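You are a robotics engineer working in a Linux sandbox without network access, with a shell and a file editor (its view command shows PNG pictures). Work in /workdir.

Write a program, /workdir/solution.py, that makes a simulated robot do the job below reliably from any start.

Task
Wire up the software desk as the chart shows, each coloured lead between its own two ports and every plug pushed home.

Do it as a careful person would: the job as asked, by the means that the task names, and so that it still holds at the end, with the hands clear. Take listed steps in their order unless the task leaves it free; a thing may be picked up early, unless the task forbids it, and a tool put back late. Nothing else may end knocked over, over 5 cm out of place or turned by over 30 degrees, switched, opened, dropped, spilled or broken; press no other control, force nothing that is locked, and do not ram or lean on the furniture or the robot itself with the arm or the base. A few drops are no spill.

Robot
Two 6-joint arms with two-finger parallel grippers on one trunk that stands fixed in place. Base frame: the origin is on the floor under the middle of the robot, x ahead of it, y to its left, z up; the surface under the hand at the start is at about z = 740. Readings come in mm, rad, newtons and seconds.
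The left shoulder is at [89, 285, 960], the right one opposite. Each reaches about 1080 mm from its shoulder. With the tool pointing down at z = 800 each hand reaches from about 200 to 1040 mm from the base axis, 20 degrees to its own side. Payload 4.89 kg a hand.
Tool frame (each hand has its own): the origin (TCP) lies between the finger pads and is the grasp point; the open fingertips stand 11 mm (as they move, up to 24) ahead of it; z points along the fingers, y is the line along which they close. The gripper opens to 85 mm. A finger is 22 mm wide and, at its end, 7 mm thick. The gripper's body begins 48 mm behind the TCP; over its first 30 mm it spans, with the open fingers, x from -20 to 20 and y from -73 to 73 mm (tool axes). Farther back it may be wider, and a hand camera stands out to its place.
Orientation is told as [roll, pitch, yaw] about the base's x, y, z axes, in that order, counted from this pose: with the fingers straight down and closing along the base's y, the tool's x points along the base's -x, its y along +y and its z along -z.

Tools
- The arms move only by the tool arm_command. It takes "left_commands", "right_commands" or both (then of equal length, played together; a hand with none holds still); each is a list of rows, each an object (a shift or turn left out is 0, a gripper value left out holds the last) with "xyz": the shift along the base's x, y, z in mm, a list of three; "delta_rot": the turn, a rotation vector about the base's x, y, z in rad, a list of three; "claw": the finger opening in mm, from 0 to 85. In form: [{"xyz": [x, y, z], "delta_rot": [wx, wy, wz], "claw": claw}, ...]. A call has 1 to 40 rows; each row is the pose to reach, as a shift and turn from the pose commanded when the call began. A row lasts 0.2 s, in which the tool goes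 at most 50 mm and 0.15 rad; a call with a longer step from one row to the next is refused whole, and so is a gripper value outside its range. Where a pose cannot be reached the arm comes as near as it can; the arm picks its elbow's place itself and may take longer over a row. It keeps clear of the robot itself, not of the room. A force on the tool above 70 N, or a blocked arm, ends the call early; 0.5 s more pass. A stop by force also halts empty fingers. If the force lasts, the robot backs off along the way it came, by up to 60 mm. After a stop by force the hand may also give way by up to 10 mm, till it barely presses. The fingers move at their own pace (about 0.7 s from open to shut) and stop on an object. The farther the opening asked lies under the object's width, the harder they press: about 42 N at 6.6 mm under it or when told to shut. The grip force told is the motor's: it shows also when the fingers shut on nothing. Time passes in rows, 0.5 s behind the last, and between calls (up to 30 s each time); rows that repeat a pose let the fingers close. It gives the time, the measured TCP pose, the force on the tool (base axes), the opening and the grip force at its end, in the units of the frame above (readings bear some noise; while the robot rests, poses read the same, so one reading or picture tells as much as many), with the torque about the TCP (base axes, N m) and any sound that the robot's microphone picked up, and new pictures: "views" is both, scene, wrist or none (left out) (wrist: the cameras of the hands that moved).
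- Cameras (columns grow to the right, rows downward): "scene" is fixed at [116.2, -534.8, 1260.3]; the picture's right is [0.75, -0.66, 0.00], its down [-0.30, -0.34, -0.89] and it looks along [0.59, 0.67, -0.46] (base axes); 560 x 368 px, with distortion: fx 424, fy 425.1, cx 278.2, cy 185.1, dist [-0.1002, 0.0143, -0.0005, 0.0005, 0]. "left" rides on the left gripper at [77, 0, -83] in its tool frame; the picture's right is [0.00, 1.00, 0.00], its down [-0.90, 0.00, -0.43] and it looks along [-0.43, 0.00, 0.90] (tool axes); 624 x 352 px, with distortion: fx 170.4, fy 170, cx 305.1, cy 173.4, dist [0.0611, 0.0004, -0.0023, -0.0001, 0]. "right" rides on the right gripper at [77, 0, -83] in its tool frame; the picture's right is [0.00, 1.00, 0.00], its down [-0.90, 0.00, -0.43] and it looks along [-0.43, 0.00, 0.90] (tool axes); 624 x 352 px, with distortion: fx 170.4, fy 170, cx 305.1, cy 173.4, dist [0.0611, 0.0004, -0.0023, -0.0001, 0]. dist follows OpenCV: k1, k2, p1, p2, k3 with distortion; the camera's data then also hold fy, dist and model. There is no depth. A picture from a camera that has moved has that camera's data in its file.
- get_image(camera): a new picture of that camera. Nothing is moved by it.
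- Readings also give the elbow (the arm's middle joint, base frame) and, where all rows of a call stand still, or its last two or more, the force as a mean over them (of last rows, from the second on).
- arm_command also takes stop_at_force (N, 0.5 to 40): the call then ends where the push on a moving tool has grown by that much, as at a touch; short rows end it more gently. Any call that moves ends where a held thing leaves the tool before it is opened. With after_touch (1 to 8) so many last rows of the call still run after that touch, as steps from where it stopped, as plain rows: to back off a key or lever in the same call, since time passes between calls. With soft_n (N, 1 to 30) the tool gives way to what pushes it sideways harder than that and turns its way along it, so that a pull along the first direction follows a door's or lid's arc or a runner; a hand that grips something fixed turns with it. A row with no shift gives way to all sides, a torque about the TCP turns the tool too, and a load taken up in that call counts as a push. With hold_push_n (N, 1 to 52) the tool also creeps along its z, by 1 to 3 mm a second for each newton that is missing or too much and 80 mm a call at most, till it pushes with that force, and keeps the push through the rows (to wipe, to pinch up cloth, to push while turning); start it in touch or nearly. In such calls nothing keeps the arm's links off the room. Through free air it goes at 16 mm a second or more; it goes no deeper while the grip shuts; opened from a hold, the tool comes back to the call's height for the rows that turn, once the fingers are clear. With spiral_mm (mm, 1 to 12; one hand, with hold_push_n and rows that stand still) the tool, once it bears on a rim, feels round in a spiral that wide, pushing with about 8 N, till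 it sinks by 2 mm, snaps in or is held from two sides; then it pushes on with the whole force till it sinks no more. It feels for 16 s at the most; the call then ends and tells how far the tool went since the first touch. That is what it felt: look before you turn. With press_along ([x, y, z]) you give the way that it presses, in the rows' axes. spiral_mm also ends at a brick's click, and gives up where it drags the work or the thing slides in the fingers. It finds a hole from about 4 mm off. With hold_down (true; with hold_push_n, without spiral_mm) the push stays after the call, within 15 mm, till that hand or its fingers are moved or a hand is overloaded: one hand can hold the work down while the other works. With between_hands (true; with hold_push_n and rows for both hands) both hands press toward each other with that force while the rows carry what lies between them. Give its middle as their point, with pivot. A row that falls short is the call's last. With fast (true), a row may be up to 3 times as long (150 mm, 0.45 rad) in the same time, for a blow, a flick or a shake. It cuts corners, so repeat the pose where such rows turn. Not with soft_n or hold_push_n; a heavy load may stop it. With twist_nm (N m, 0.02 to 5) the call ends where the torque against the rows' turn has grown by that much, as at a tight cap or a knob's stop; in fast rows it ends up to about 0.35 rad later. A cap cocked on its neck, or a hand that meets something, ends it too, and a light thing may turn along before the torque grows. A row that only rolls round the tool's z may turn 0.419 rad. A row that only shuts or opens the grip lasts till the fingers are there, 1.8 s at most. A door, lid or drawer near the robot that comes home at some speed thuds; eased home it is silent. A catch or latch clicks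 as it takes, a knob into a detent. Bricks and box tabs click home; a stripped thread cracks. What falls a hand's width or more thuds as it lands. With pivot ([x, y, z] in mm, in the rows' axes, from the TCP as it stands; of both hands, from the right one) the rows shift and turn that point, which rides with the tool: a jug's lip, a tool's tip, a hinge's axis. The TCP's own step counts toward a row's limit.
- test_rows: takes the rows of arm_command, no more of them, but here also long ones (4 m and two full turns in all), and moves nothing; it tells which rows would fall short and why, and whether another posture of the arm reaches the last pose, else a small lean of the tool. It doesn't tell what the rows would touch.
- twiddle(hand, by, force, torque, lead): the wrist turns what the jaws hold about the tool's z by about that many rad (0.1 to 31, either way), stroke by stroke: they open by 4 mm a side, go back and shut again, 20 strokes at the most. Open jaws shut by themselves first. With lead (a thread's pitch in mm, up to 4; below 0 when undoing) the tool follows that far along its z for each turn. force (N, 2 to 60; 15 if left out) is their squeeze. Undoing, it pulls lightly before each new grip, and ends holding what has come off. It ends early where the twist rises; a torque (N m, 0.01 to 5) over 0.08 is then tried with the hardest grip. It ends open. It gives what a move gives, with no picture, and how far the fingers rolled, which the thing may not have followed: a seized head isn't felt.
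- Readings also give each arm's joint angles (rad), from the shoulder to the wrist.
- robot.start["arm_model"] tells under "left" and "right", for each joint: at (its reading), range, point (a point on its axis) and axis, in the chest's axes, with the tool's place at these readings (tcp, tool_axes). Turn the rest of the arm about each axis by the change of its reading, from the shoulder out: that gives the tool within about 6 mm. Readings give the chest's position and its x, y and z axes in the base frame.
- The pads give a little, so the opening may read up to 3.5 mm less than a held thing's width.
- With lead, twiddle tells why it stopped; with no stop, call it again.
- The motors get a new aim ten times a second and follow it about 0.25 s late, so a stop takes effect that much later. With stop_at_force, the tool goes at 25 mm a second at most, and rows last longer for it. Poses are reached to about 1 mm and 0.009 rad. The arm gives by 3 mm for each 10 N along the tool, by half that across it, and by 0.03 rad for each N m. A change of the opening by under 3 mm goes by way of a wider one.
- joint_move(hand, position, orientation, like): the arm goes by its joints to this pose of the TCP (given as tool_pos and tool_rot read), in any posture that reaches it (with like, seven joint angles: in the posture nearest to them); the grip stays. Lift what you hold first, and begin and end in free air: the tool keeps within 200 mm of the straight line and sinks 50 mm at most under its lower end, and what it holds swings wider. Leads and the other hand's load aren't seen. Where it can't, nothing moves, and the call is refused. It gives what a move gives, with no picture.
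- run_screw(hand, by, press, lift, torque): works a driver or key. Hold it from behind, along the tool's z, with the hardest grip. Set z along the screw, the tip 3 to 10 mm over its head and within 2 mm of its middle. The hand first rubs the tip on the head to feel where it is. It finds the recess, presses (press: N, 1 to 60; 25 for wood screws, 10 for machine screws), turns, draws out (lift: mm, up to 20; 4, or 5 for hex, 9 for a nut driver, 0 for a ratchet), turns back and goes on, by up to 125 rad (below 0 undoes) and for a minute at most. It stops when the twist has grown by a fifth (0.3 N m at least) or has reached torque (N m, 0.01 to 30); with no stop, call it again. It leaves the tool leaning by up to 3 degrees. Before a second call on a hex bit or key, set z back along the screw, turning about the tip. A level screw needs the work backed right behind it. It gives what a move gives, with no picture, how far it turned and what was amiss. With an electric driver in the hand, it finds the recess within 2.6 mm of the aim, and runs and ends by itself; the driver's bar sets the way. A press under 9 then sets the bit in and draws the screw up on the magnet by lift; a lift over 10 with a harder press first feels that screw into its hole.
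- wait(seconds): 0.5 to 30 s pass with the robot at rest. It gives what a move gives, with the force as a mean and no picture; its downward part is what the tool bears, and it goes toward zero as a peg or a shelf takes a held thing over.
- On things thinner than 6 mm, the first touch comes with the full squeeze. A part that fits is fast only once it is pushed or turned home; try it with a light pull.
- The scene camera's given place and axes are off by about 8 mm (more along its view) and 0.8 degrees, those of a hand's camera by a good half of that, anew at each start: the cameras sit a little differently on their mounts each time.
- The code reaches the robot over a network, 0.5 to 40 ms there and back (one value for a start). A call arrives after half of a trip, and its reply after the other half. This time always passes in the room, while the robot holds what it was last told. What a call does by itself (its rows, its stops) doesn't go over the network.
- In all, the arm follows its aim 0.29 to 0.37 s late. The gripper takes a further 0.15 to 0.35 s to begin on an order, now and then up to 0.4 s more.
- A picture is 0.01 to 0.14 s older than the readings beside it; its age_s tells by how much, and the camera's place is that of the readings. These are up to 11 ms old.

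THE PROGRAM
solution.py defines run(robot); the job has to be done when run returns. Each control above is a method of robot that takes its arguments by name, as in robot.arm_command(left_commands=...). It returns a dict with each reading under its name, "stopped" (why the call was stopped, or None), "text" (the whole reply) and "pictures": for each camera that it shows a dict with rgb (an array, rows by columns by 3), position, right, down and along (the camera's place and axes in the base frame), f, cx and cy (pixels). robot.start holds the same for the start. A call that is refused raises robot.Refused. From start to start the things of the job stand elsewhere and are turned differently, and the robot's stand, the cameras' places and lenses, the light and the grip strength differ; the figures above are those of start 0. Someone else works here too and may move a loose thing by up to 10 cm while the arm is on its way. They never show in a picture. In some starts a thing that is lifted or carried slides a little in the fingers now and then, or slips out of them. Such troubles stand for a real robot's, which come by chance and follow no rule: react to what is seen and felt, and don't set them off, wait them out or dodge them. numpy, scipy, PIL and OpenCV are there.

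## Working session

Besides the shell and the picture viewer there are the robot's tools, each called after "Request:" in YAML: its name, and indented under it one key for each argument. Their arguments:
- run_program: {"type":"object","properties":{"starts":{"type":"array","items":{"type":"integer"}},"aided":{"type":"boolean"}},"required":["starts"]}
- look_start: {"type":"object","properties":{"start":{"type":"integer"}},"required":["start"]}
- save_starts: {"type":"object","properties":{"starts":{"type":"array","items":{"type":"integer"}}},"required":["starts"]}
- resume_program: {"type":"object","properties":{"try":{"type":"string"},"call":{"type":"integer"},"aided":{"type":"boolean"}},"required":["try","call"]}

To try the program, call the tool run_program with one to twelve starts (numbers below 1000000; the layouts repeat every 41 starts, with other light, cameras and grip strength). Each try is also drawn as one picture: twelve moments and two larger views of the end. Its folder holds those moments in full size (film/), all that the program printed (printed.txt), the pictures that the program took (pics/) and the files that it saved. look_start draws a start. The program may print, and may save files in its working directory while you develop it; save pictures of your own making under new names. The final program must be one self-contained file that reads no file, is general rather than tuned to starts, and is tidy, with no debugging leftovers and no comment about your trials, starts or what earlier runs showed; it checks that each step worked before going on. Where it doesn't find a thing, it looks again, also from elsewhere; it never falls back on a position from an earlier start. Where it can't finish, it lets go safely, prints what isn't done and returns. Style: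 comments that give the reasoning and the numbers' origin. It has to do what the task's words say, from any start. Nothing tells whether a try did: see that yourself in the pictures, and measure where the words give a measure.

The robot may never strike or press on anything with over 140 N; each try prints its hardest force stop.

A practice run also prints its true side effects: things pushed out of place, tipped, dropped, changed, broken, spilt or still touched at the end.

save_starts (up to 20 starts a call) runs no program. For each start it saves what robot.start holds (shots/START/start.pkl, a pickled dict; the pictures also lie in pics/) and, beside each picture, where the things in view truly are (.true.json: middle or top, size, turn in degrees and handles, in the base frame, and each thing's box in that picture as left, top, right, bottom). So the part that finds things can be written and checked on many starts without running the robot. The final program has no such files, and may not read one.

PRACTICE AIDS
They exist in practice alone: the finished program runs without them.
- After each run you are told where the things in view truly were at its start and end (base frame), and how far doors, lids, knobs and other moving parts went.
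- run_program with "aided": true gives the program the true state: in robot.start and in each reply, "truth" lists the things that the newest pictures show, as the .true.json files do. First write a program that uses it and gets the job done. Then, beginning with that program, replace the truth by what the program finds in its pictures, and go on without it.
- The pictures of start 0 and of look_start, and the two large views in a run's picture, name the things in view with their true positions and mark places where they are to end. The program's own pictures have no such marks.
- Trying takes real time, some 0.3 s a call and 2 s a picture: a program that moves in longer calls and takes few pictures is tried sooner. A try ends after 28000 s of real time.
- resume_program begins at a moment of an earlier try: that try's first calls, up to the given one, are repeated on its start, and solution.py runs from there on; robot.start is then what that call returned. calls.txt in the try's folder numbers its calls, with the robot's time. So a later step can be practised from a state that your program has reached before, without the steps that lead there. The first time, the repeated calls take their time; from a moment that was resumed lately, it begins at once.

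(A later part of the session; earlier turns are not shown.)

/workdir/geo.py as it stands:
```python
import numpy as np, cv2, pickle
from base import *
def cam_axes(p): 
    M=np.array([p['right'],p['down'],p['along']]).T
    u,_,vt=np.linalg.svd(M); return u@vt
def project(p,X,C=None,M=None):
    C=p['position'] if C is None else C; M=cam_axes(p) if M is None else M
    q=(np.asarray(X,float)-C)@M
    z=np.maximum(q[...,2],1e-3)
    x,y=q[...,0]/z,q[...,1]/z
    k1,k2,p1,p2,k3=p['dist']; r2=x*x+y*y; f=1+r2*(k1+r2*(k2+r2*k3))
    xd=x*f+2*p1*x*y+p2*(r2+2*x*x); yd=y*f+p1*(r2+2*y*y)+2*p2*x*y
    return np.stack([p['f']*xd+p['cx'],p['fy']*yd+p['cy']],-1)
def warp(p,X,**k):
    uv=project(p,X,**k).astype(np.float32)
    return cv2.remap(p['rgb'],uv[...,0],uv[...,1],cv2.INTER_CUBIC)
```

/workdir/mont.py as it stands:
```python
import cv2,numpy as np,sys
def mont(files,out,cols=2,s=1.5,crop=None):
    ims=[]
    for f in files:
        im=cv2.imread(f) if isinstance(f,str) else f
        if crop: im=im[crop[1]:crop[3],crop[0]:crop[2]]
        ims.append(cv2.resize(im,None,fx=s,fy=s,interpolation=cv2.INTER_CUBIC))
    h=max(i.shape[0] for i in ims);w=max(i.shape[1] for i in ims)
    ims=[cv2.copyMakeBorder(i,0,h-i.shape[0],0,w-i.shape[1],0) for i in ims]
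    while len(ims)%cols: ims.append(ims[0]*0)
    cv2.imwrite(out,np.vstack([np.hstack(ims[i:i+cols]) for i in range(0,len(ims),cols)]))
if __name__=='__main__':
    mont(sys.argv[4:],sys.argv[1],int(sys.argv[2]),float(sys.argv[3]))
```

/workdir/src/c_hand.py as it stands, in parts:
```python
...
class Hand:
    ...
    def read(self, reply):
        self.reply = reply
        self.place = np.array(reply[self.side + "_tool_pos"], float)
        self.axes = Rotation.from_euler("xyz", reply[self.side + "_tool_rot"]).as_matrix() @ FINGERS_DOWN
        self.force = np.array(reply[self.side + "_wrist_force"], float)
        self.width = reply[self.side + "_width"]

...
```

View /workdir/v/a.png

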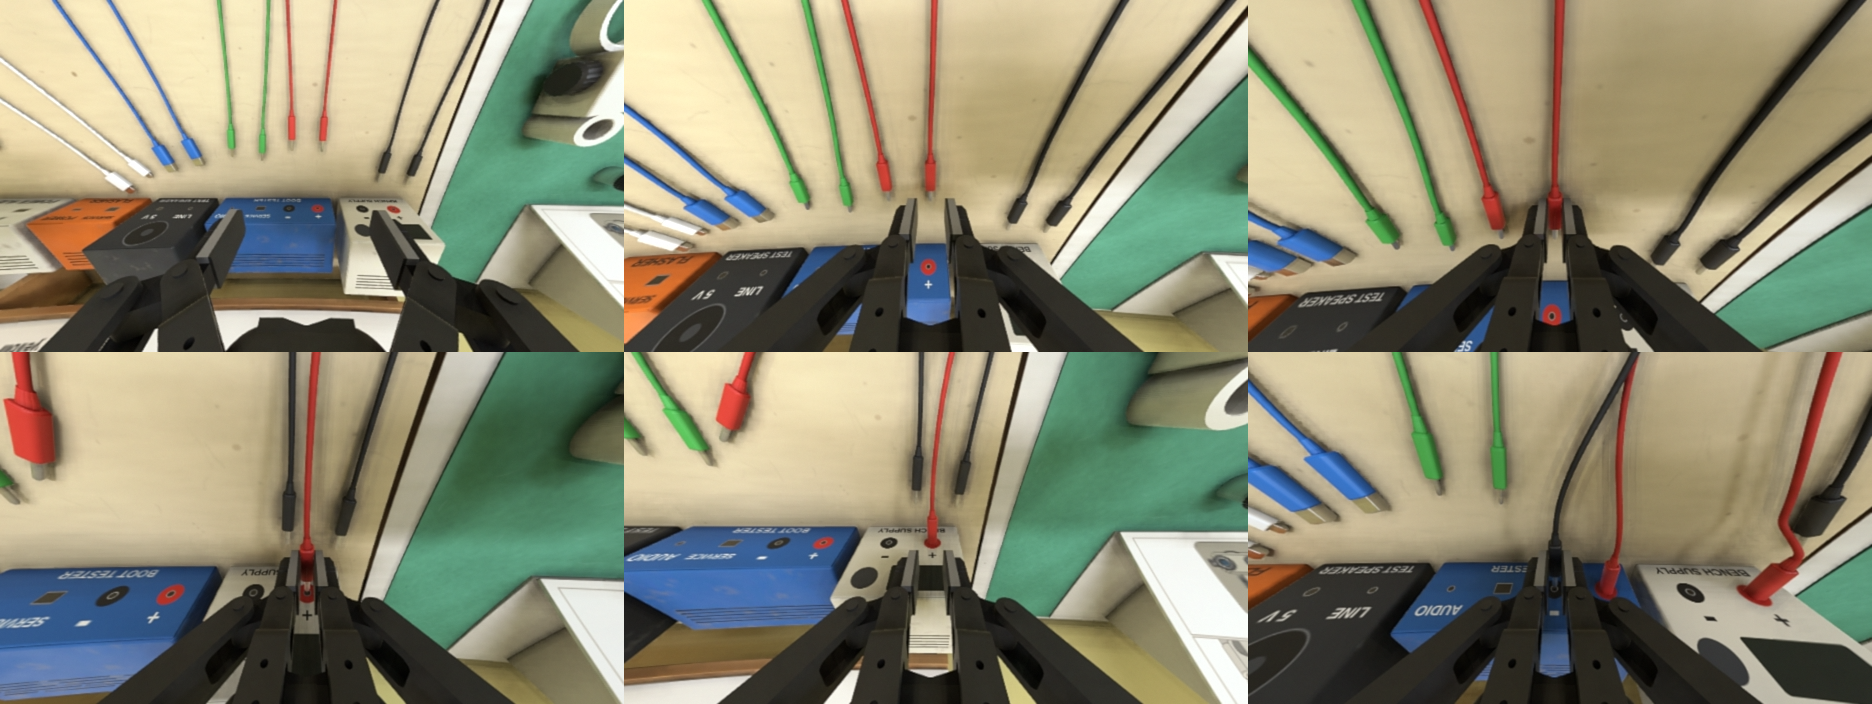

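```bash
cd /workdir && mkdir -p old && mv src old/src0 && mv t[1-9].py explore2.py explore3.py base.py geo.py fit0.py old/ && mkdir src && cat > src/1_facts.py <<'E'
"""Wire up the software desk: six coloured leads, each between the two ports that the chart gives it.

The hand cameras first find the row of devices and, from its twelve ports, the errors of their own
mounts. Then one plug is dealt with per round: look at the desk from four places, choose a plug that
is free to grasp and won't bury another, carry it to its port and push it in until it snaps. Every
round starts from new pictures, so a lead that was moved, dropped or pulled out is simply found again.

Lengths are in mm, angles in rad, forces in N. Places on the desk are told as (u, out, height):
to the right of the first port, in front of the devices' faces, and above the desk top.
"""
import re
from functools import lru_cache
from itertools import permutations, product

import cv2
import numpy as np
from scipy import ndimage
from scipy.optimize import least_squares
from scipy.spatial.transform import Rotation

# ---------------------------------------------------------------------------------------------------
# The equipment. Sizes and colours are measured in hand-camera pictures; where it stands is found anew.
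# ---------------------------------------------------------------------------------------------------
DESK_Z = 740.0  # as the robot's description gives it; a first guess that the calibration refines
DESK_U = (-52.0, 622.0)  # the bare wood; beyond it lie the mats of the neighbouring desks
PORT_HEIGHT = 32.0
IVORY, BLUE, SLATE, ORANGE = (205, 203, 190), (45, 90, 160), (52, 54, 56), (215, 100, 35)
RED, BLACK, WOOD = (200, 50, 45), (35, 35, 35), (200, 185, 145)

# Left edge, right edge, height and colour of supply, tester, speaker, flasher and hub. Their faces are flush.
DEVICES = [(-30, 76, 95, IVORY), (92, 268, 65, BLUE), (284, 376, 105, SLATE),
           (392, 488, 61, ORANGE), (504, 604, 61, IVORY)]

# Name, u, colour of the face, hole (diameter, or width and height) and colour of the disc round it.
PORTS = [("supply +", 0, IVORY, (5,), RED),
         ("supply -", 46, IVORY, (5,), BLACK),
         ("tester +", 114, BLUE, (5,), RED),
         ("tester -", 158, BLUE, (5,), BLACK),
         ("tester SERVICE", 202, BLUE, (13, 9.5), None),
         ("tester AUDIO", 246, BLUE, (4.4,), None),
         ("speaker LINE", 308, SLATE, (4.4,), None),
         ("speaker 5V", 352, SLATE, (6.5,), None),
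         ("flasher SERVICE", 417, ORANGE, (13, 9.5), None),
         ("flasher POWER", 463, ORANGE, (9.3, 3.5), None),
         ("hub 1", 530, IVORY, (13, 5.5), None),
         ("hub 2", 578, IVORY, (13, 5.5), None)]
PORT_U = np.array([port[1] for port in PORTS], float)

# The chart behind the devices: for each lead its two ports, left one first, and the plug that each takes.
CHART = {"red": {0: "banana", 2: "banana"},
         "black": {1: "banana", 3: "banana"},
         "blue": {4: "network", 8: "network"},
         "green": {5: "audio", 6: "audio"},
         "yellow": {7: "barrel", 10: "usb-a"},
         "white": {9: "usb-c", 11: "usb-a"}}
COLOUR_AT = {port: colour for colour, ends in CHART.items() for port in ends}

# Width, height and length of a plug's coloured body, and the length of the metal tip ahead of it.
KINDS = {"banana": (10, 10, 32, 17), "audio": (9, 9, 27, 14), "network": (14, 11, 28, 13),
         "barrel": (10, 10, 28, 10), "usb-a": (16, 8, 28, 9), "usb-c": (12, 6.5, 24, 7)}
SLEEVE = 10.0  # the stiff, tapered sleeve behind every body
CABLE = 4.0  # thickness of the cables

# From the robot's description.
SIDES = ("left", "right")
UP = np.array([0.0, 0.0, 1.0])
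FINGERS_DOWN = np.diag([-1.0, 1.0, -1.0])  # the tool's axes at roll = pitch = yaw = 0
CAMERA_AT = np.array([77.0, 0.0, -83.0])  # in the tool's axes
FINGERTIP = 24.0  # how far nearly shut fingers reach beyond the TCP
PAD = 11.0  # half a finger's width


def attitude(yaw, tilt):
    """The tool's axes with the fingers closing across the heading yaw and leaning forward by tilt."""
    return Rotation.from_euler("xyz", [0, -tilt, yaw]).as_matrix() @ FINGERS_DOWN


def heading(yaw):
    return np.array([np.cos(yaw), np.sin(yaw), 0.0])


def ramp(value, zero_at, one_at):
    """A soft threshold: 0 at zero_at and beyond, 1 at one_at and beyond."""
    return np.clip((value - zero_at) / (one_at - zero_at), 0, 1)


def tool_pose(reply, side):
    axes = Rotation.from_euler("xyz", reply[side + "_tool_rot"]).as_matrix() @ FINGERS_DOWN
    return np.array(reply[side + "_tool_pos"], float), axes


E
cat > src/2_panel.py <<'E'
# ---------------------------------------------------------------------------------------------------
# Finding the devices and calibrating the hand cameras
# ---------------------------------------------------------------------------------------------------
FINGER_ROW = 196  # below this row of a hand camera's picture the gripper itself comes into view
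PORT_SCALE = 4  # samples per mm when a port is matched


class View:
    """A hand camera's picture and the place it was taken from."""

    def __init__(self, reply, side):
        self.side, self.picture = side, reply["pictures"][side]
        self.rgb = np.asarray(self.picture["rgb"])
        # The axes are told rounded, so they are made orthonormal again.
        a, _, b = np.linalg.svd(np.array([self.picture[name] for name in ("right", "down", "along")], float).T)
        self.told_axes = a @ b
        place, axes = tool_pose(reply, side)
        self.told_place = place + axes @ CAMERA_AT
        self.mount(np.zeros(6))

    def mount(self, error):
        """Correct the camera's pose by the shift and turn of its mount, both in its own axes."""
        self.place = self.told_place + self.told_axes @ error[:3]
        self.axes = self.told_axes @ Rotation.from_rotvec(error[3:]).as_matrix()
        return self

    def project(self, points):
        q = (points - self.place) @ self.axes
        depth = np.maximum(q[..., 2], 1.0)
        x, y = np.clip(q[..., 0] / depth, -4, 4), np.clip(q[..., 1] / depth, -4, 4)
        k1, k2, p1, p2, k3 = self.picture["dist"]
        r2 = x * x + y * y
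        radial = 1 + r2 * (k1 + r2 * (k2 + r2 * k3))
        column = self.picture["f"] * (x * radial + 2 * p1 * x * y + p2 * (r2 + 2 * x * x)) + self.picture["cx"]
        row = self.picture["fy"] * (y * radial + p1 * (r2 + 2 * y * y) + 2 * p2 * x * y) + self.picture["cy"]
        return np.stack([column, row], -1)

    def rays(self):
        """The line of sight of every pixel, in the base frame."""
        rows, columns = self.rgb.shape[:2]
        pixels = np.stack(np.meshgrid(np.arange(columns), np.arange(rows)), -1).astype(np.float32)
        p = self.picture
        lens = np.array([[p["f"], 0, p["cx"]], [0, p["fy"], p["cy"]], [0, 0, 1]])
        flat = cv2.undistortPoints(pixels.reshape(-1, 1, 2), lens, np.array(p["dist"], float))
        return np.dstack([flat.reshape(rows, columns, 2), np.ones((rows, columns))]) @ self.axes.T

    def sample(self, points, images, how=cv2.INTER_LINEAR):
        """What each of the images holds at a grid of points; 0 outside the picture."""
        pixels = self.project(points).astype(np.float32)
        return [cv2.remap(image, pixels, None, how) for image in images]

    def shows(self, points, rows=FINGER_ROW):
        column, row = np.moveaxis(self.project(points), -1, 0)
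        return (column > 1) & (column < self.rgb.shape[1] - 2) & (row > 1) & (row < rows)


class Panel:
    """The frame of the devices' faces, with its origin on the desk under the first port."""

    def __init__(self, x, y, desk_z, yaw):
        self.pose = np.array([x, y, desk_z, yaw], float)
        self.origin, self.desk_z, self.yaw = self.pose[:3], desk_z, yaw
        self.inward, self.along = heading(yaw), heading(yaw - np.pi / 2)

    def point(self, u, out, height):
        u, out, height = (np.asarray(a, float)[..., None] for a in np.broadcast_arrays(u, out, height))
        return self.origin + u * self.along - out * self.inward + height * UP

    def local(self, points):
        q = points - self.origin
        return q @ self.along, -q @ self.inward, q[..., 2]

    def port(self, port):
        return self.point(PORT_U[port], 0, PORT_HEIGHT)

    def camera_pose(self, u, out, height, yaw=0.0, tilt=0.0):
        """The tool pose that puts the hand's camera at this place; yaw and tilt in degrees."""
        axes = attitude(self.yaw + np.radians(yaw), np.radians(tilt))
        return self.point(u, out, height) - axes @ CAMERA_AT, axes


def front_picture(u, height):
    """How the row of devices looks from the front."""
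    picture = np.zeros(u.shape + (3,), np.float32) + np.float32((110, 100, 80))  # shade in the gaps
    for left, right, _, colour in DEVICES:
        picture[(u > left) & (u < right)] = colour
    for _, at, _, hole, disc in PORTS:
        if disc:
            picture[np.hypot(u - at, height - PORT_HEIGHT) < 9] = disc
        picture[(abs(u - at) < hole[0] / 2) & (abs(height - PORT_HEIGHT) < hole[-1] / 2)] = BLACK
    picture[height < 0] = WOOD
    return cv2.GaussianBlur(picture, (0, 0), 1.0)


def find_panel(view):
    """Try upright planes at many distances and turns, and slide the front picture along each.

    Returns the best panel, good to about 10 mm, and its correlation.
    """
    def search(distances, yaws, step):
        u, height = np.meshgrid(np.arange(-30, 606, step), np.arange(54, -19, -step))
        model = front_picture(u, height)
        wide_u, wide_height = np.meshgrid(np.arange(-540, 540, step), height[:, 0])
        image = cv2.GaussianBlur(view.rgb.astype(np.float32), (0, 0), step / 4)
        best = (-1.0, distances[0], yaws[0], 0.0)
        for x, yaw in product(distances, yaws):
            points = Panel(x, 0, DESK_Z, yaw).point(wide_u, 0, wide_height)
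            (strip,), shown = view.sample(points, [image]), view.shows(points, len(image))
            if shown.mean() > 0.2:
                strip[~shown] = strip[shown].mean(0)
                score = cv2.matchTemplate(strip, model, cv2.TM_CCOEFF_NORMED)[0]
                best = max(best, (score.max(), x, yaw, wide_u[0, score.argmax()] - u[0, 0]))
        return best

    _, x, yaw, _ = search(np.arange(650, 1050, 12), np.radians(np.arange(-24, 25, 3)), 6.0)
    score, x, yaw, shift = search(x + np.arange(-12, 13, 3), yaw + np.radians(np.arange(-3, 4)), 3.0)
    return Panel(*Panel(x, 0, DESK_Z, yaw).point(shift, 0, 0), yaw), score


def port_picture(port):
    """How an empty port looks from the front: a dark hole in a thin metal rim."""
    _, _, face, hole, disc = PORTS[port]
    half = (11, 11) if disc else (hole[0] / 2 + 4, hole[-1] / 2 + 4)
    u, height = np.meshgrid(*[np.arange(-int(a * PORT_SCALE), int(a * PORT_SCALE) + 1) / PORT_SCALE for a in half])
    if len(hole) == 1:
        outside = np.hypot(u, height) - hole[0] / 2
    else:
        outside = np.maximum(abs(u) - hole[0] / 2, abs(height) - hole[1] / 2)
    picture = np.zeros(u.shape + (3,), np.float32) + np.float32(face)
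    if disc:
        picture[np.hypot(u, height) < 9] = disc
    picture[outside < 0.9] = (140, 138, 130)
    picture[outside < 0] = (45, 42, 36)
    return cv2.GaussianBlur(picture, (0, 0), 0.4 * PORT_SCALE)


def find_port(view, panel, port, reach):
    """The pixel of a port's middle, looked for within reach of where it is expected, or None."""
    ray = panel.port(port) - view.place
    too_oblique = abs(ray @ panel.along) > 1.2 * (ray @ panel.inward)
    if too_oblique or not view.shows(panel.point(PORT_U[port] + np.array([-12, 12]), 0, PORT_HEIGHT + 8)).all():
        return None
    model = port_picture(port)
    half_height, half_u = (n // 2 + reach * PORT_SCALE for n in model.shape[:2])
    u, height = np.meshgrid(*[np.arange(-n, n + 1) / PORT_SCALE for n in (half_u, half_height)])
    patch, = view.sample(panel.point(PORT_U[port] + u, 0, PORT_HEIGHT + height), [view.rgb], cv2.INTER_CUBIC)
    score = cv2.matchTemplate(patch.astype(np.float32), model, cv2.TM_CCOEFF_NORMED)
    i, j = np.unravel_index(score.argmax(), score.shape)
    if score[i, j] < 0.6 or min(i, j) == 0 or max(i, j) == len(score) - 1:
        return None

    def summit(a, b, c):  # of the parabola through three neighbouring scores
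        return 0.5 * (a - c) / min(a - 2 * b + c, -1e-9)

    du = (j + summit(*score[i, j - 1:j + 2])) / PORT_SCALE - reach
    dh = (i + summit(*score[i - 1:i + 2, j])) / PORT_SCALE - reach
    return view.project(panel.point(PORT_U[port] + du, 0, PORT_HEIGHT + dh))


def calibrate(views, panel, mounts, reaches):
    """Fit the panel's pose and both cameras' mounts to the ports in the views, once for each reach.

    Returns them, the number of sightings of the camera with the fewest, and the median miss in pixels.
    """
    # The stated errors of a hand camera (about 4 mm, 0.008 rad) and of the desk's height act as weak
    # priors, weighed against the 0.15 px to which a port is located.
    spread = np.tile([4, 4, 4, 0.008, 0.008, 0.008], len(SIDES))
    for reach in reaches:
        sightings = []
        for view in views:
            found = {port: find_port(view.mount(mounts[view.side]), panel, port, reach) for port in COLOUR_AT}
            found = {port: pixel for port, pixel in found.items() if pixel is not None}
            if found:
                sightings.append((view, PORT_U[list(found)], np.array(list(found.values()))))
        if not sightings:
            return panel, mounts, 0, np.inf

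        def misses(x):
            trial, errors = Panel(*x[:4]), dict(zip(SIDES, x[4:].reshape(-1, 6)))
            pixels = [(view.mount(errors[view.side]).project(trial.point(u, 0, PORT_HEIGHT)) - seen).ravel()
                      for view, u, seen in sightings]
            return np.concatenate(pixels + [0.15 * x[4:] / spread, [0.15 * (x[2] - DESK_Z) / 5]])

        fit = least_squares(misses, np.concatenate([panel.pose] + [mounts[side] for side in SIDES]),
                            loss="soft_l1", f_scale=0.2, x_scale="jac")
        panel, mounts = Panel(*fit.x[:4]), dict(zip(SIDES, fit.x[4:].reshape(-1, 6)))
    counts = [sum(len(u) for view, u, _ in sightings if view.side == side) for side in SIDES]
    return panel, mounts, min(counts), np.median(np.hypot(*fit.fun[:2 * sum(counts)].reshape(-1, 2).T))


E
cat > src/3_leads.py <<'E'
# ---------------------------------------------------------------------------------------------------
# Seeing plugs and cables
# ---------------------------------------------------------------------------------------------------
SURE_FIT, LEAST_FIT = 0.8, 0.55  # a plug in full view fits its outline to 0.9; bare cable to under 0.5


class DeskView(View):
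    """A view of the desk, with a map (0 to 1) of each lead's colour and of where the view can be used."""

    def __init__(self, reply, side, panel, mount):
        super().__init__(reply, side)
        rays = self.mount(mount).rays()
        down = np.minimum(rays[..., 2], -1e-3)
        u, out, _ = panel.local(self.place + rays * ((panel.desk_z - self.place[2]) / down)[..., None])
        # The devices and the gripper share colours with the leads, and very slanted rays show little.
        usable = (out > 1) & (abs(rays @ panel.along) < -1.2 * down)
        usable[FINGER_ROW:] = False
        self.usable = usable.astype(np.float32)

        # Dividing by the wood's own colour takes out the light and the camera's cast.
        image = cv2.GaussianBlur(self.rgb.astype(np.float32), (0, 0), 0.6)
        wood = usable & (u > DESK_U[0]) & (u < DESK_U[1]) & (out < 310)
        image /= np.median(image[wood if wood.any() else usable], axis=0)
        r, g, b = np.moveaxis(image, -1, 0)
        top = image.max(-1)
        # The local brightness, so that the arm's soft shadow counts neither as black nor against white.
        shade = np.clip(cv2.medianBlur(np.uint8(np.clip(top * 128, 0, 255)), 41) / np.float32(128), 0.6, 1.3)
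        # Each ramp runs from just above what wood gives to what the middle of a cable gives.
        maps = {"red": ramp((r - np.maximum(g, b)) / (r + 0.1), 0.08, 0.5),
                "green": ramp((g - np.maximum(r, b)) / (g + 0.1), 0.04, 0.34),
                "blue": ramp((b - r) / (b + 0.1), 0.2, 0.6),
                "yellow": np.minimum(ramp((np.minimum(r, g) - b) / (g + 0.1), 0.08, 0.5),
                                     ramp(r / (g + 0.01), 0.5, 0.9))}
        coloured = np.max(list(maps.values()), axis=0)
        maps["black"] = ramp(top / shade, 0.66, 0.36) * ramp(coloured, 0.5, 0)
        # White is brighter and bluer than wood; so is the blurred rim of a blue lead.
        maps["white"] = (np.minimum(ramp(b / shade, 1.02, 1.34), ramp(b - r, 0, 0.16))
                         * (1 - cv2.dilate(maps["blue"], np.ones((3, 3), np.uint8))))
        self.maps = {colour: m.astype(np.float32) for colour, m in maps.items()}
        # Where another lead shows, this one may lie hidden under it: such pixels carry no weight.
        self.weights = {}
        for colour, own in self.maps.items():
            others = np.max([m for name, m in self.maps.items() if name != colour], axis=0)
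            self.weights[colour] = self.usable * np.maximum(own, ramp(others, 0.67, 0))

    def pixel_size(self, point):
        return np.linalg.norm(point - self.place) / self.picture["f"]


class Plug:
    """A plug lying level, told by the middle of its body and the heading of its tip."""

    def __init__(self, colour, kind, middle, yaw, fit=0.0):
        self.colour, self.kind, self.middle, self.fit = colour, kind, np.array(middle, float), fit
        self.yaw = (yaw + np.pi) % (2 * np.pi) - np.pi
        self.width, self.height, self.length, self.tip = KINDS[kind]
        self.ahead, self.left = heading(yaw), heading(yaw + np.pi / 2)

    def point(self, along, across=0.0, up=0.0):
        along, across, up = (np.asarray(a, float)[..., None] for a in np.broadcast_arrays(along, across, up))
        return self.middle + along * self.ahead + across * self.left + up * UP

    def local(self, points):
        q = points - self.middle
        return q @ self.ahead, q @ self.left, q[..., 2]


def seated_plug(panel, port):
    """The plug as it stands when it is home: the front of its body against the face."""
    kind = CHART[COLOUR_AT[port]][port]
    return Plug(COLOUR_AT[port], kind, panel.point(PORT_U[port], KINDS[kind][2] / 2, PORT_HEIGHT), panel.yaw)


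class Silhouettes:
    """What the three sharpest views show of one colour round a point, to fit a plug's outline to.

    A pose is (x, y, z, yaw) of the body's middle.
    """

    def __init__(self, views, colour, around):
        x, y = np.meshgrid(*[np.arange(-42, 42.1, 1.25)] * 2)
        points = around + np.dstack([x, y, 0 * x])
        views = [view for view in views if view.sample(points, [view.usable])[0].mean() > 0.25] or views
        columns = []
        for view in sorted(views, key=lambda view: view.pixel_size(around))[:3]:
            seen, weight = view.sample(points, [view.maps[colour], view.weights[colour]])
            slope = (points - view.place) / (around[2] - view.place[2])
            blur = np.full(x.shape, max(1.0, 1.3 * view.pixel_size(around)))
            columns.append(np.dstack([points, slope, seen, weight, blur]).reshape(-1, 9))
        self.colour, self.samples = colour, np.concatenate(columns)

    @staticmethod
    def outside(samples, kind, pose):
        """How far each line of sight passes outside the body, sleeve and cable, and where along them."""
        width, height, length, _ = KINDS[kind]
        axes = np.array([heading(pose[3]), heading(pose[3] + np.pi / 2)]).T
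        slope = samples[:, 3:6] @ axes
        x, y = ((samples[:, :3] - pose[:3]) @ axes + (pose[2] - samples[:, 2:3]) * slope).T
        # The body is cut at three heights; its edges are rounded by about 1 mm.
        body = np.min([np.maximum(abs(x + dz * slope[:, 0]) - length / 2, abs(y + dz * slope[:, 1]) - width / 2 + 0.5)
                       for dz in (1 - height / 2, 0, height / 2 - 1)], axis=0)
        behind = -x - length / 2
        radius = np.interp(behind, [0, SLEEVE, SLEEVE + 1], [3.0, 2.5, CABLE / 2]) * np.hypot(1, slope[:, 1])
        return np.minimum(body, np.maximum(abs(y) - radius, -behind)), behind

    def near(self, kind, pose):
        """The samples on the plug and in a margin round it, as far back as its cable is surely straight."""
        outside, behind = self.outside(self.samples, kind, pose)
        return self.samples[(outside < 6) & (behind < SLEEVE + 8)]

    def drawn(self, samples, kind, pose):
        return ramp(self.outside(samples, kind, pose)[0] / samples[:, 8], 1, -1)

    def score(self, kind, pose):
        """1 for a perfect match; what is hidden or out of view is no evidence and costs a little."""
        samples = self.near(kind, pose)
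        drawn, seen, weight = self.drawn(samples, kind, pose), samples[:, 6], samples[:, 7]
        area, shown = np.sum(drawn ** 2) + 1, np.sum(weight * drawn ** 2)
        doubt = 0.03 * area
        return 1 - (np.sum(weight * (drawn - seen) ** 2) + doubt) / (shown + doubt) - 0.15 * (1 - shown / area)

    def fit(self, kind, start):
        """The best plug near the pose start. Its height is held lightly, as one view cannot tell it."""
        pose = start = np.array(start, float)
        for _ in range(2):
            samples, origin = self.near(kind, pose), pose

            def misses(change):
                trial = origin + change
                return np.append(samples[:, 7] * (self.drawn(samples, kind, trial) - samples[:, 6]),
                                 0.7 * (trial[2] - start[2]))

            pose = origin + least_squares(misses, np.zeros(4), x_scale=[1, 1, 1, 0.1],
                                          max_nfev=12, xtol=1e-3, ftol=1e-3).x
        return Plug(self.colour, kind, pose[:3], pose[3], self.score(kind, pose))


def refit(views, plug):
    """The plug as these views show it, starting from where it is believed to be."""
    return Silhouettes(views, plug.colour, plug.middle).fit(plug.kind, (*plug.middle, plug.yaw))


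def plug_candidates(views, panel, colour, kinds):
    """Fit each of the kinds wherever the colour lies thicker on the desk than a cable, but is no mat."""
    u, out = np.meshgrid(np.arange(DESK_U[0] - 60, DESK_U[1] + 60, 1.5), np.arange(4, 400, 1.5))
    points = panel.point(u, out, 5)
    seen, weight = np.array([view.sample(points, [view.maps[colour], view.weights[colour]]) for view in views]
                            ).swapaxes(0, 1)
    mean = (seen * weight).sum(0) / (weight.sum(0) + 0.1)
    # Blurred by 6 mm, a cable leaves 0.27 and the slimmest plug 0.5.
    thick = cv2.GaussianBlur(mean, (0, 0), 4.0) * (cv2.blur(mean, (33, 33)) < 0.45)
    peaks = np.argwhere((thick == ndimage.maximum_filter(thick, 13)) & (thick > 0.33))
    candidates = []
    for peak in sorted(map(tuple, peaks), key=lambda peak: -thick[peak])[:6]:
        silhouettes = Silhouettes(views, colour, points[peak])
        for kind in set(kinds):
            middle = panel.point(u[peak], out[peak], KINDS[kind][1] / 2)
            yaw = max(np.radians(np.arange(0, 360, 15)), key=lambda a: silhouettes.score(kind, np.array([*middle, a])))
            plug = max((silhouettes.fit(kind, (*middle, a)) for a in (yaw, yaw + np.pi)), key=lambda p: p.fit)
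            # Things of the neighbouring desks are less likely to be ours.
            plug.fit -= 0.15 * ramp(abs(u[peak] - np.mean(DESK_U)) - np.ptp(DESK_U) / 2, 5, 25)
            candidates.append(plug)
    return candidates


def find_loose_plugs(views, panel, colour, ports):
    """The plugs for these open ports of one lead, as {port: plug}. One that isn't found is left out."""
    kinds = [CHART[colour][port] for port in ports]
    candidates = [plug for plug in plug_candidates(views, panel, colour, kinds) if plug.fit > LEAST_FIT]
    best, best_fit = {}, 0.0
    for choice in permutations(candidates + [None] * len(ports), len(ports)):
        found = {port: plug for port, plug in zip(ports, choice) if plug}
        plugs = list(found.values())
        if any(plug.kind != CHART[colour][port] for port, plug in found.items()):
            continue
        if len(plugs) == 2:
            gap = plugs[1].middle - plugs[0].middle
            # Of two like plugs the left one goes to the left port, so that the lead isn't crossed.
            if np.linalg.norm(gap) < 12 or (kinds[0] == kinds[1] and gap @ panel.along < 0):
                continue
        if sum(plug.fit for plug in plugs) > best_fit:
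            best, best_fit = found, sum(plug.fit for plug in plugs)
    return best


def find_cables(views, panel):
    """For each colour the points of its lead, one for each 2 x 2 mm of desk that it lies on or arches over.

    Only at a cable's true height do all views agree on its colour.
    """
    heights = np.arange(CABLE / 2, PORT_HEIGHT + 8, 4)
    u, out = np.meshgrid(np.arange(*DESK_U, 2.0), np.arange(10, 330, 2.0))
    grid = panel.point(u, out, heights[:, None, None]).reshape(-1, u.shape[1], 3)
    samples = np.array([view.sample(grid, [m[colour] for m in (view.maps, view.weights) for colour in CHART])
                        for view in views]).reshape(len(views), 2, len(CHART), len(heights), *u.shape)
    cables = {}
    for i, colour in enumerate(CHART):
        seen, weight = samples[:, 0, i], samples[:, 1, i]
        mean = (seen * weight).sum(0) / (weight.sum(0) + 0.2)
        agreed = mean * ramp((weight * (1 - seen)).max(0), 0.95, 0.6) - 0.003 * heights[:, None, None]
        there = agreed.max(0) > 0.35
        cables[colour] = panel.point(u[there], out[there], heights[agreed.argmax(0)[there]])
    return cables


E
cat > lib.py <<'E'
import glob,pickle,time,sys,json
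for f in sorted(glob.glob('/workdir/src/[1-6]*.py')): exec(compile(open(f).read(),f,'exec'))
from mont import mont
BGR={'red':(0,0,255),'green':(0,200,0),'blue':(255,80,0),'yellow':(0,220,255),'white':(255,255,255),'black':(0,0,0)}
def ortho(views,P,s=1.0,h=4,u0=-100,u1=680,o1=300):
    u,o=np.meshgrid(np.arange(u0,u1,1/s),np.arange(-10,o1,1/s));X=P.point(u,o,h)
    out=np.zeros(u.shape+(3,),np.uint8);best=np.full(u.shape,1e9)
    for v in views:
        im,=v.sample(X,[v.rgb],cv2.INTER_CUBIC)
        d=np.linalg.norm(X-v.place,axis=-1)+1000*~v.shows(X)
        m=d<best;out[m]=im[m][:,::-1];best[m]=d[m]
    def px(p):
        a,b,_=P.local(np.asarray(p));return np.int32(np.round(np.stack([(a-u0)*s,(b+10)*s],-1)))
    return out,px
def drawplug(im,px,p,col=(255,0,255),txt=None):
    c=px(p.point(np.array([1,1,-1,-1])*p.length/2,np.array([1,-1,-1,1])*p.width/2))
    cv2.polylines(im,[c],True,col,1);cv2.line(im,tuple(px(p.point(p.length/2)).tolist()),tuple(px(p.point(p.length/2+p.tip)).tolist()),col,1)
    cv2.putText(im,txt or '%d'%(p.fit*100),tuple((px(p.point(-p.length))+[4,8]).tolist()),0,.38,col,1)
E
cat > t1.py <<'E'
exec(open('lib.py').read())
ims=[]
for st in (1,2,3,4,5,10):
    log,pose,m=pickle.load(open(f'runs/006_start{st}/log.pkl','rb'))
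    P=Panel(*pose);t=time.time()
    vs=[DeskView(r,s,P,m[s]) for r in log[-2:] for s in SIDES];t1=time.time()
    im,px=ortho(vs,P,.8)
    o=[]
    for c in CHART:
        cand=plug_candidates(vs,P,c,CHART[c].values())
        f=find_loose_plugs(vs,P,c,list(CHART[c]))
        for k,p in f.items(): drawplug(im,px,p);o.append('%d:%.2f/%.1f'%(k,p.fit,p.middle[2]-P.desk_z-p.height/2))
        o.append('(%.2f)'%max([p.fit for p in cand if all(np.linalg.norm(p.middle-q.middle)>12 for q in f.values())],default=0))
    t2=time.time();cb=find_cables(vs,P);t3=time.time()
    im2=im*0+128
    for c,pts in cb.items():
        for q,z in zip(px(pts),pts[:,2]-P.desk_z): cv2.circle(im2,tuple(q.tolist()),1,BGR[c] if z<8 else (255,0,255),-1)
    ims+=[im,im2]
    print(st,' '.join(o),np.round([t1-t,(t2-t1)/2,t3-t2],1))
mont(ims[0:6:2]+ims[1:6:2]+ims[6::2]+ims[7::2],'v/a.png',3,1)
E
python t1.py
```

```text
1 0:0.89/-0.5 2:0.85/-0.6 (0.00) 1:0.87/-0.2 3:0.92/-0.1 (0.61) 4:0.92/-0.5 8:0.94/0.3 (0.45) 5:0.93/-0.2 6:0.93/-0.6 (0.00) 7:0.94/-0.8 10:0.93/-0.1 (0.00) 9:0.92/-0.9 11:0.93/-0.5 (0.50) [0.7 6.5 1.1]
2 0:0.95/0.2 2:0.91/0.1 (0.00) 1:0.73/-2.4 3:0.85/-1.3 (0.00) 4:0.92/-0.0 8:0.88/0.0 (0.42) 5:0.94/-0.2 6:0.94/0.2 (0.00) 7:0.94/-0.4 10:0.95/0.1 (0.00) 9:0.75/2.9 11:0.76/1.1 (0.43) [0.6 6.4 1. ]
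3 0:0.93/0.4 2:0.93/-0.2 (0.00) 1:0.92/0.1 3:0.93/0.4 (0.00) 4:0.93/-0.0 8:0.91/0.3 (0.38) 5:0.94/0.2 6:0.90/0.7 (0.00) 7:0.94/-0.4 10:0.95/0.1 (0.00) 9:0.86/1.6 11:0.79/1.4 (0.45) [0.5 6.6 1. ]
4 0:0.94/-0.2 2:0.93/0.0 (0.00) 1:0.71/-2.5 3:0.69/-2.2 (0.00) 4:0.93/-0.6 8:0.86/-0.8 (0.41) 5:0.86/-0.2 6:0.95/-0.7 (0.00) 7:0.94/-0.0 10:0.94/0.2 (0.00) 9:0.83/0.9 11:0.81/1.4 (0.49) [0.5 6.4 0.9]
5 0:0.95/-0.3 2:0.85/-0.2 (0.00) 1:0.76/-1.0 3:0.80/-1.4 (0.00) 4:0.93/0.4 8:0.89/0.6 (0.41) 5:0.94/0.3 6:0.92/0.4 (0.00) 7:0.84/0.5 10:0.92/0.7 (0.00) 9:0.90/1.4 11:0.88/2.3 (0.49) [0.6 6.  0.9]
10 0:0.87/-0.0 2:0.94/-0.8 (0.00) 1:0.92/0.4 3:0.92/-0.2 (0.00) 4:0.93/-0.6 8:0.89/-0.2 (0.43) 5:0.93/-1.0 6:0.92/-1.1 (0.00) 7:0.93/-0.4 10:0.94/-0.3 (0.00) 9:0.89/1.9 11:0.93/-0.2 (0.51) [0.5 4.4 0.8]
```

View /workdir/v/a.png

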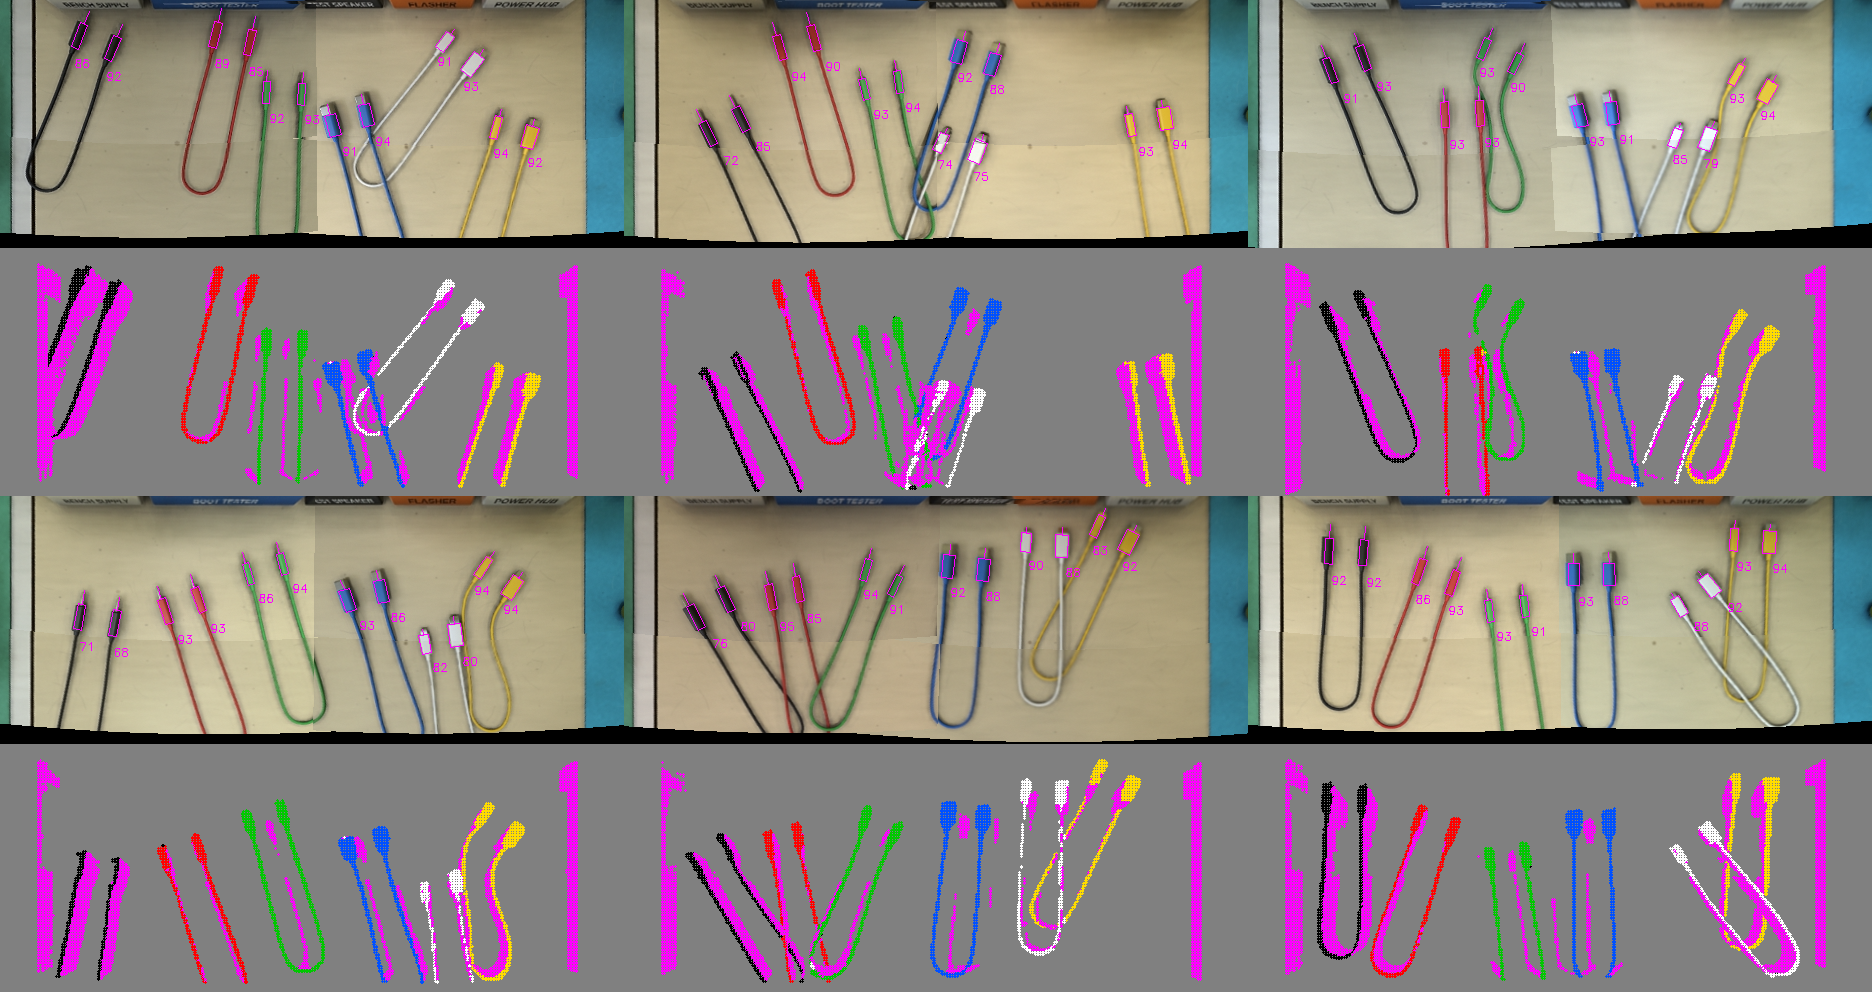

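```bash
cd /workdir && cat > t2.py <<'E'
exec(open('lib.py').read())
r=pickle.load(open('shots/0/start.pkl','rb'))
M=r['arm_model']['left'];print(M)
E
python t2.py
```

```text
{'at': [-0.21293, 0.18605, 0.0, 1.52594, 1.71217, 1.5708, -0.21293], 'range': [[-2.96706, 2.96706], [-1.65806, 1.95477], [0.0, 0.0], [0.03491, 2.86234], [-1.15192, 4.76475], [-2.96706, 2.96706], [-3.05433, 3.05433]], 'point': [[60.0, 420.0, 0.0], [89.2, 285.1, 0.0], [89.2, 285.1, 0.0], [138.3, 429.8, 417.7], [517.7, 511.8, 362.5], [544.5, 387.7, 362.5], [642.3, 408.8, 262.5]], 'axis': [[0.0, 0.0, -1.0], [-0.2113, 0.9774, 0.0], [0.0, 0.0, 0.0], [-0.2113, 0.9774, 0.0], [0.2113, -0.9774, 0.0], [0.9774, 0.2113, 0.0001], [-0.0001, 0.0, 1.0]], 'slides': [False, False, False, False, False, False, False], 'tcp': [642.3, 408.8, 120.4], 'tool_axes': [[-1.0, -0.0001, -0.0001], [-0.0001, 1.0, 0.0], [0.0001, 0.0, -1.0]]}
```

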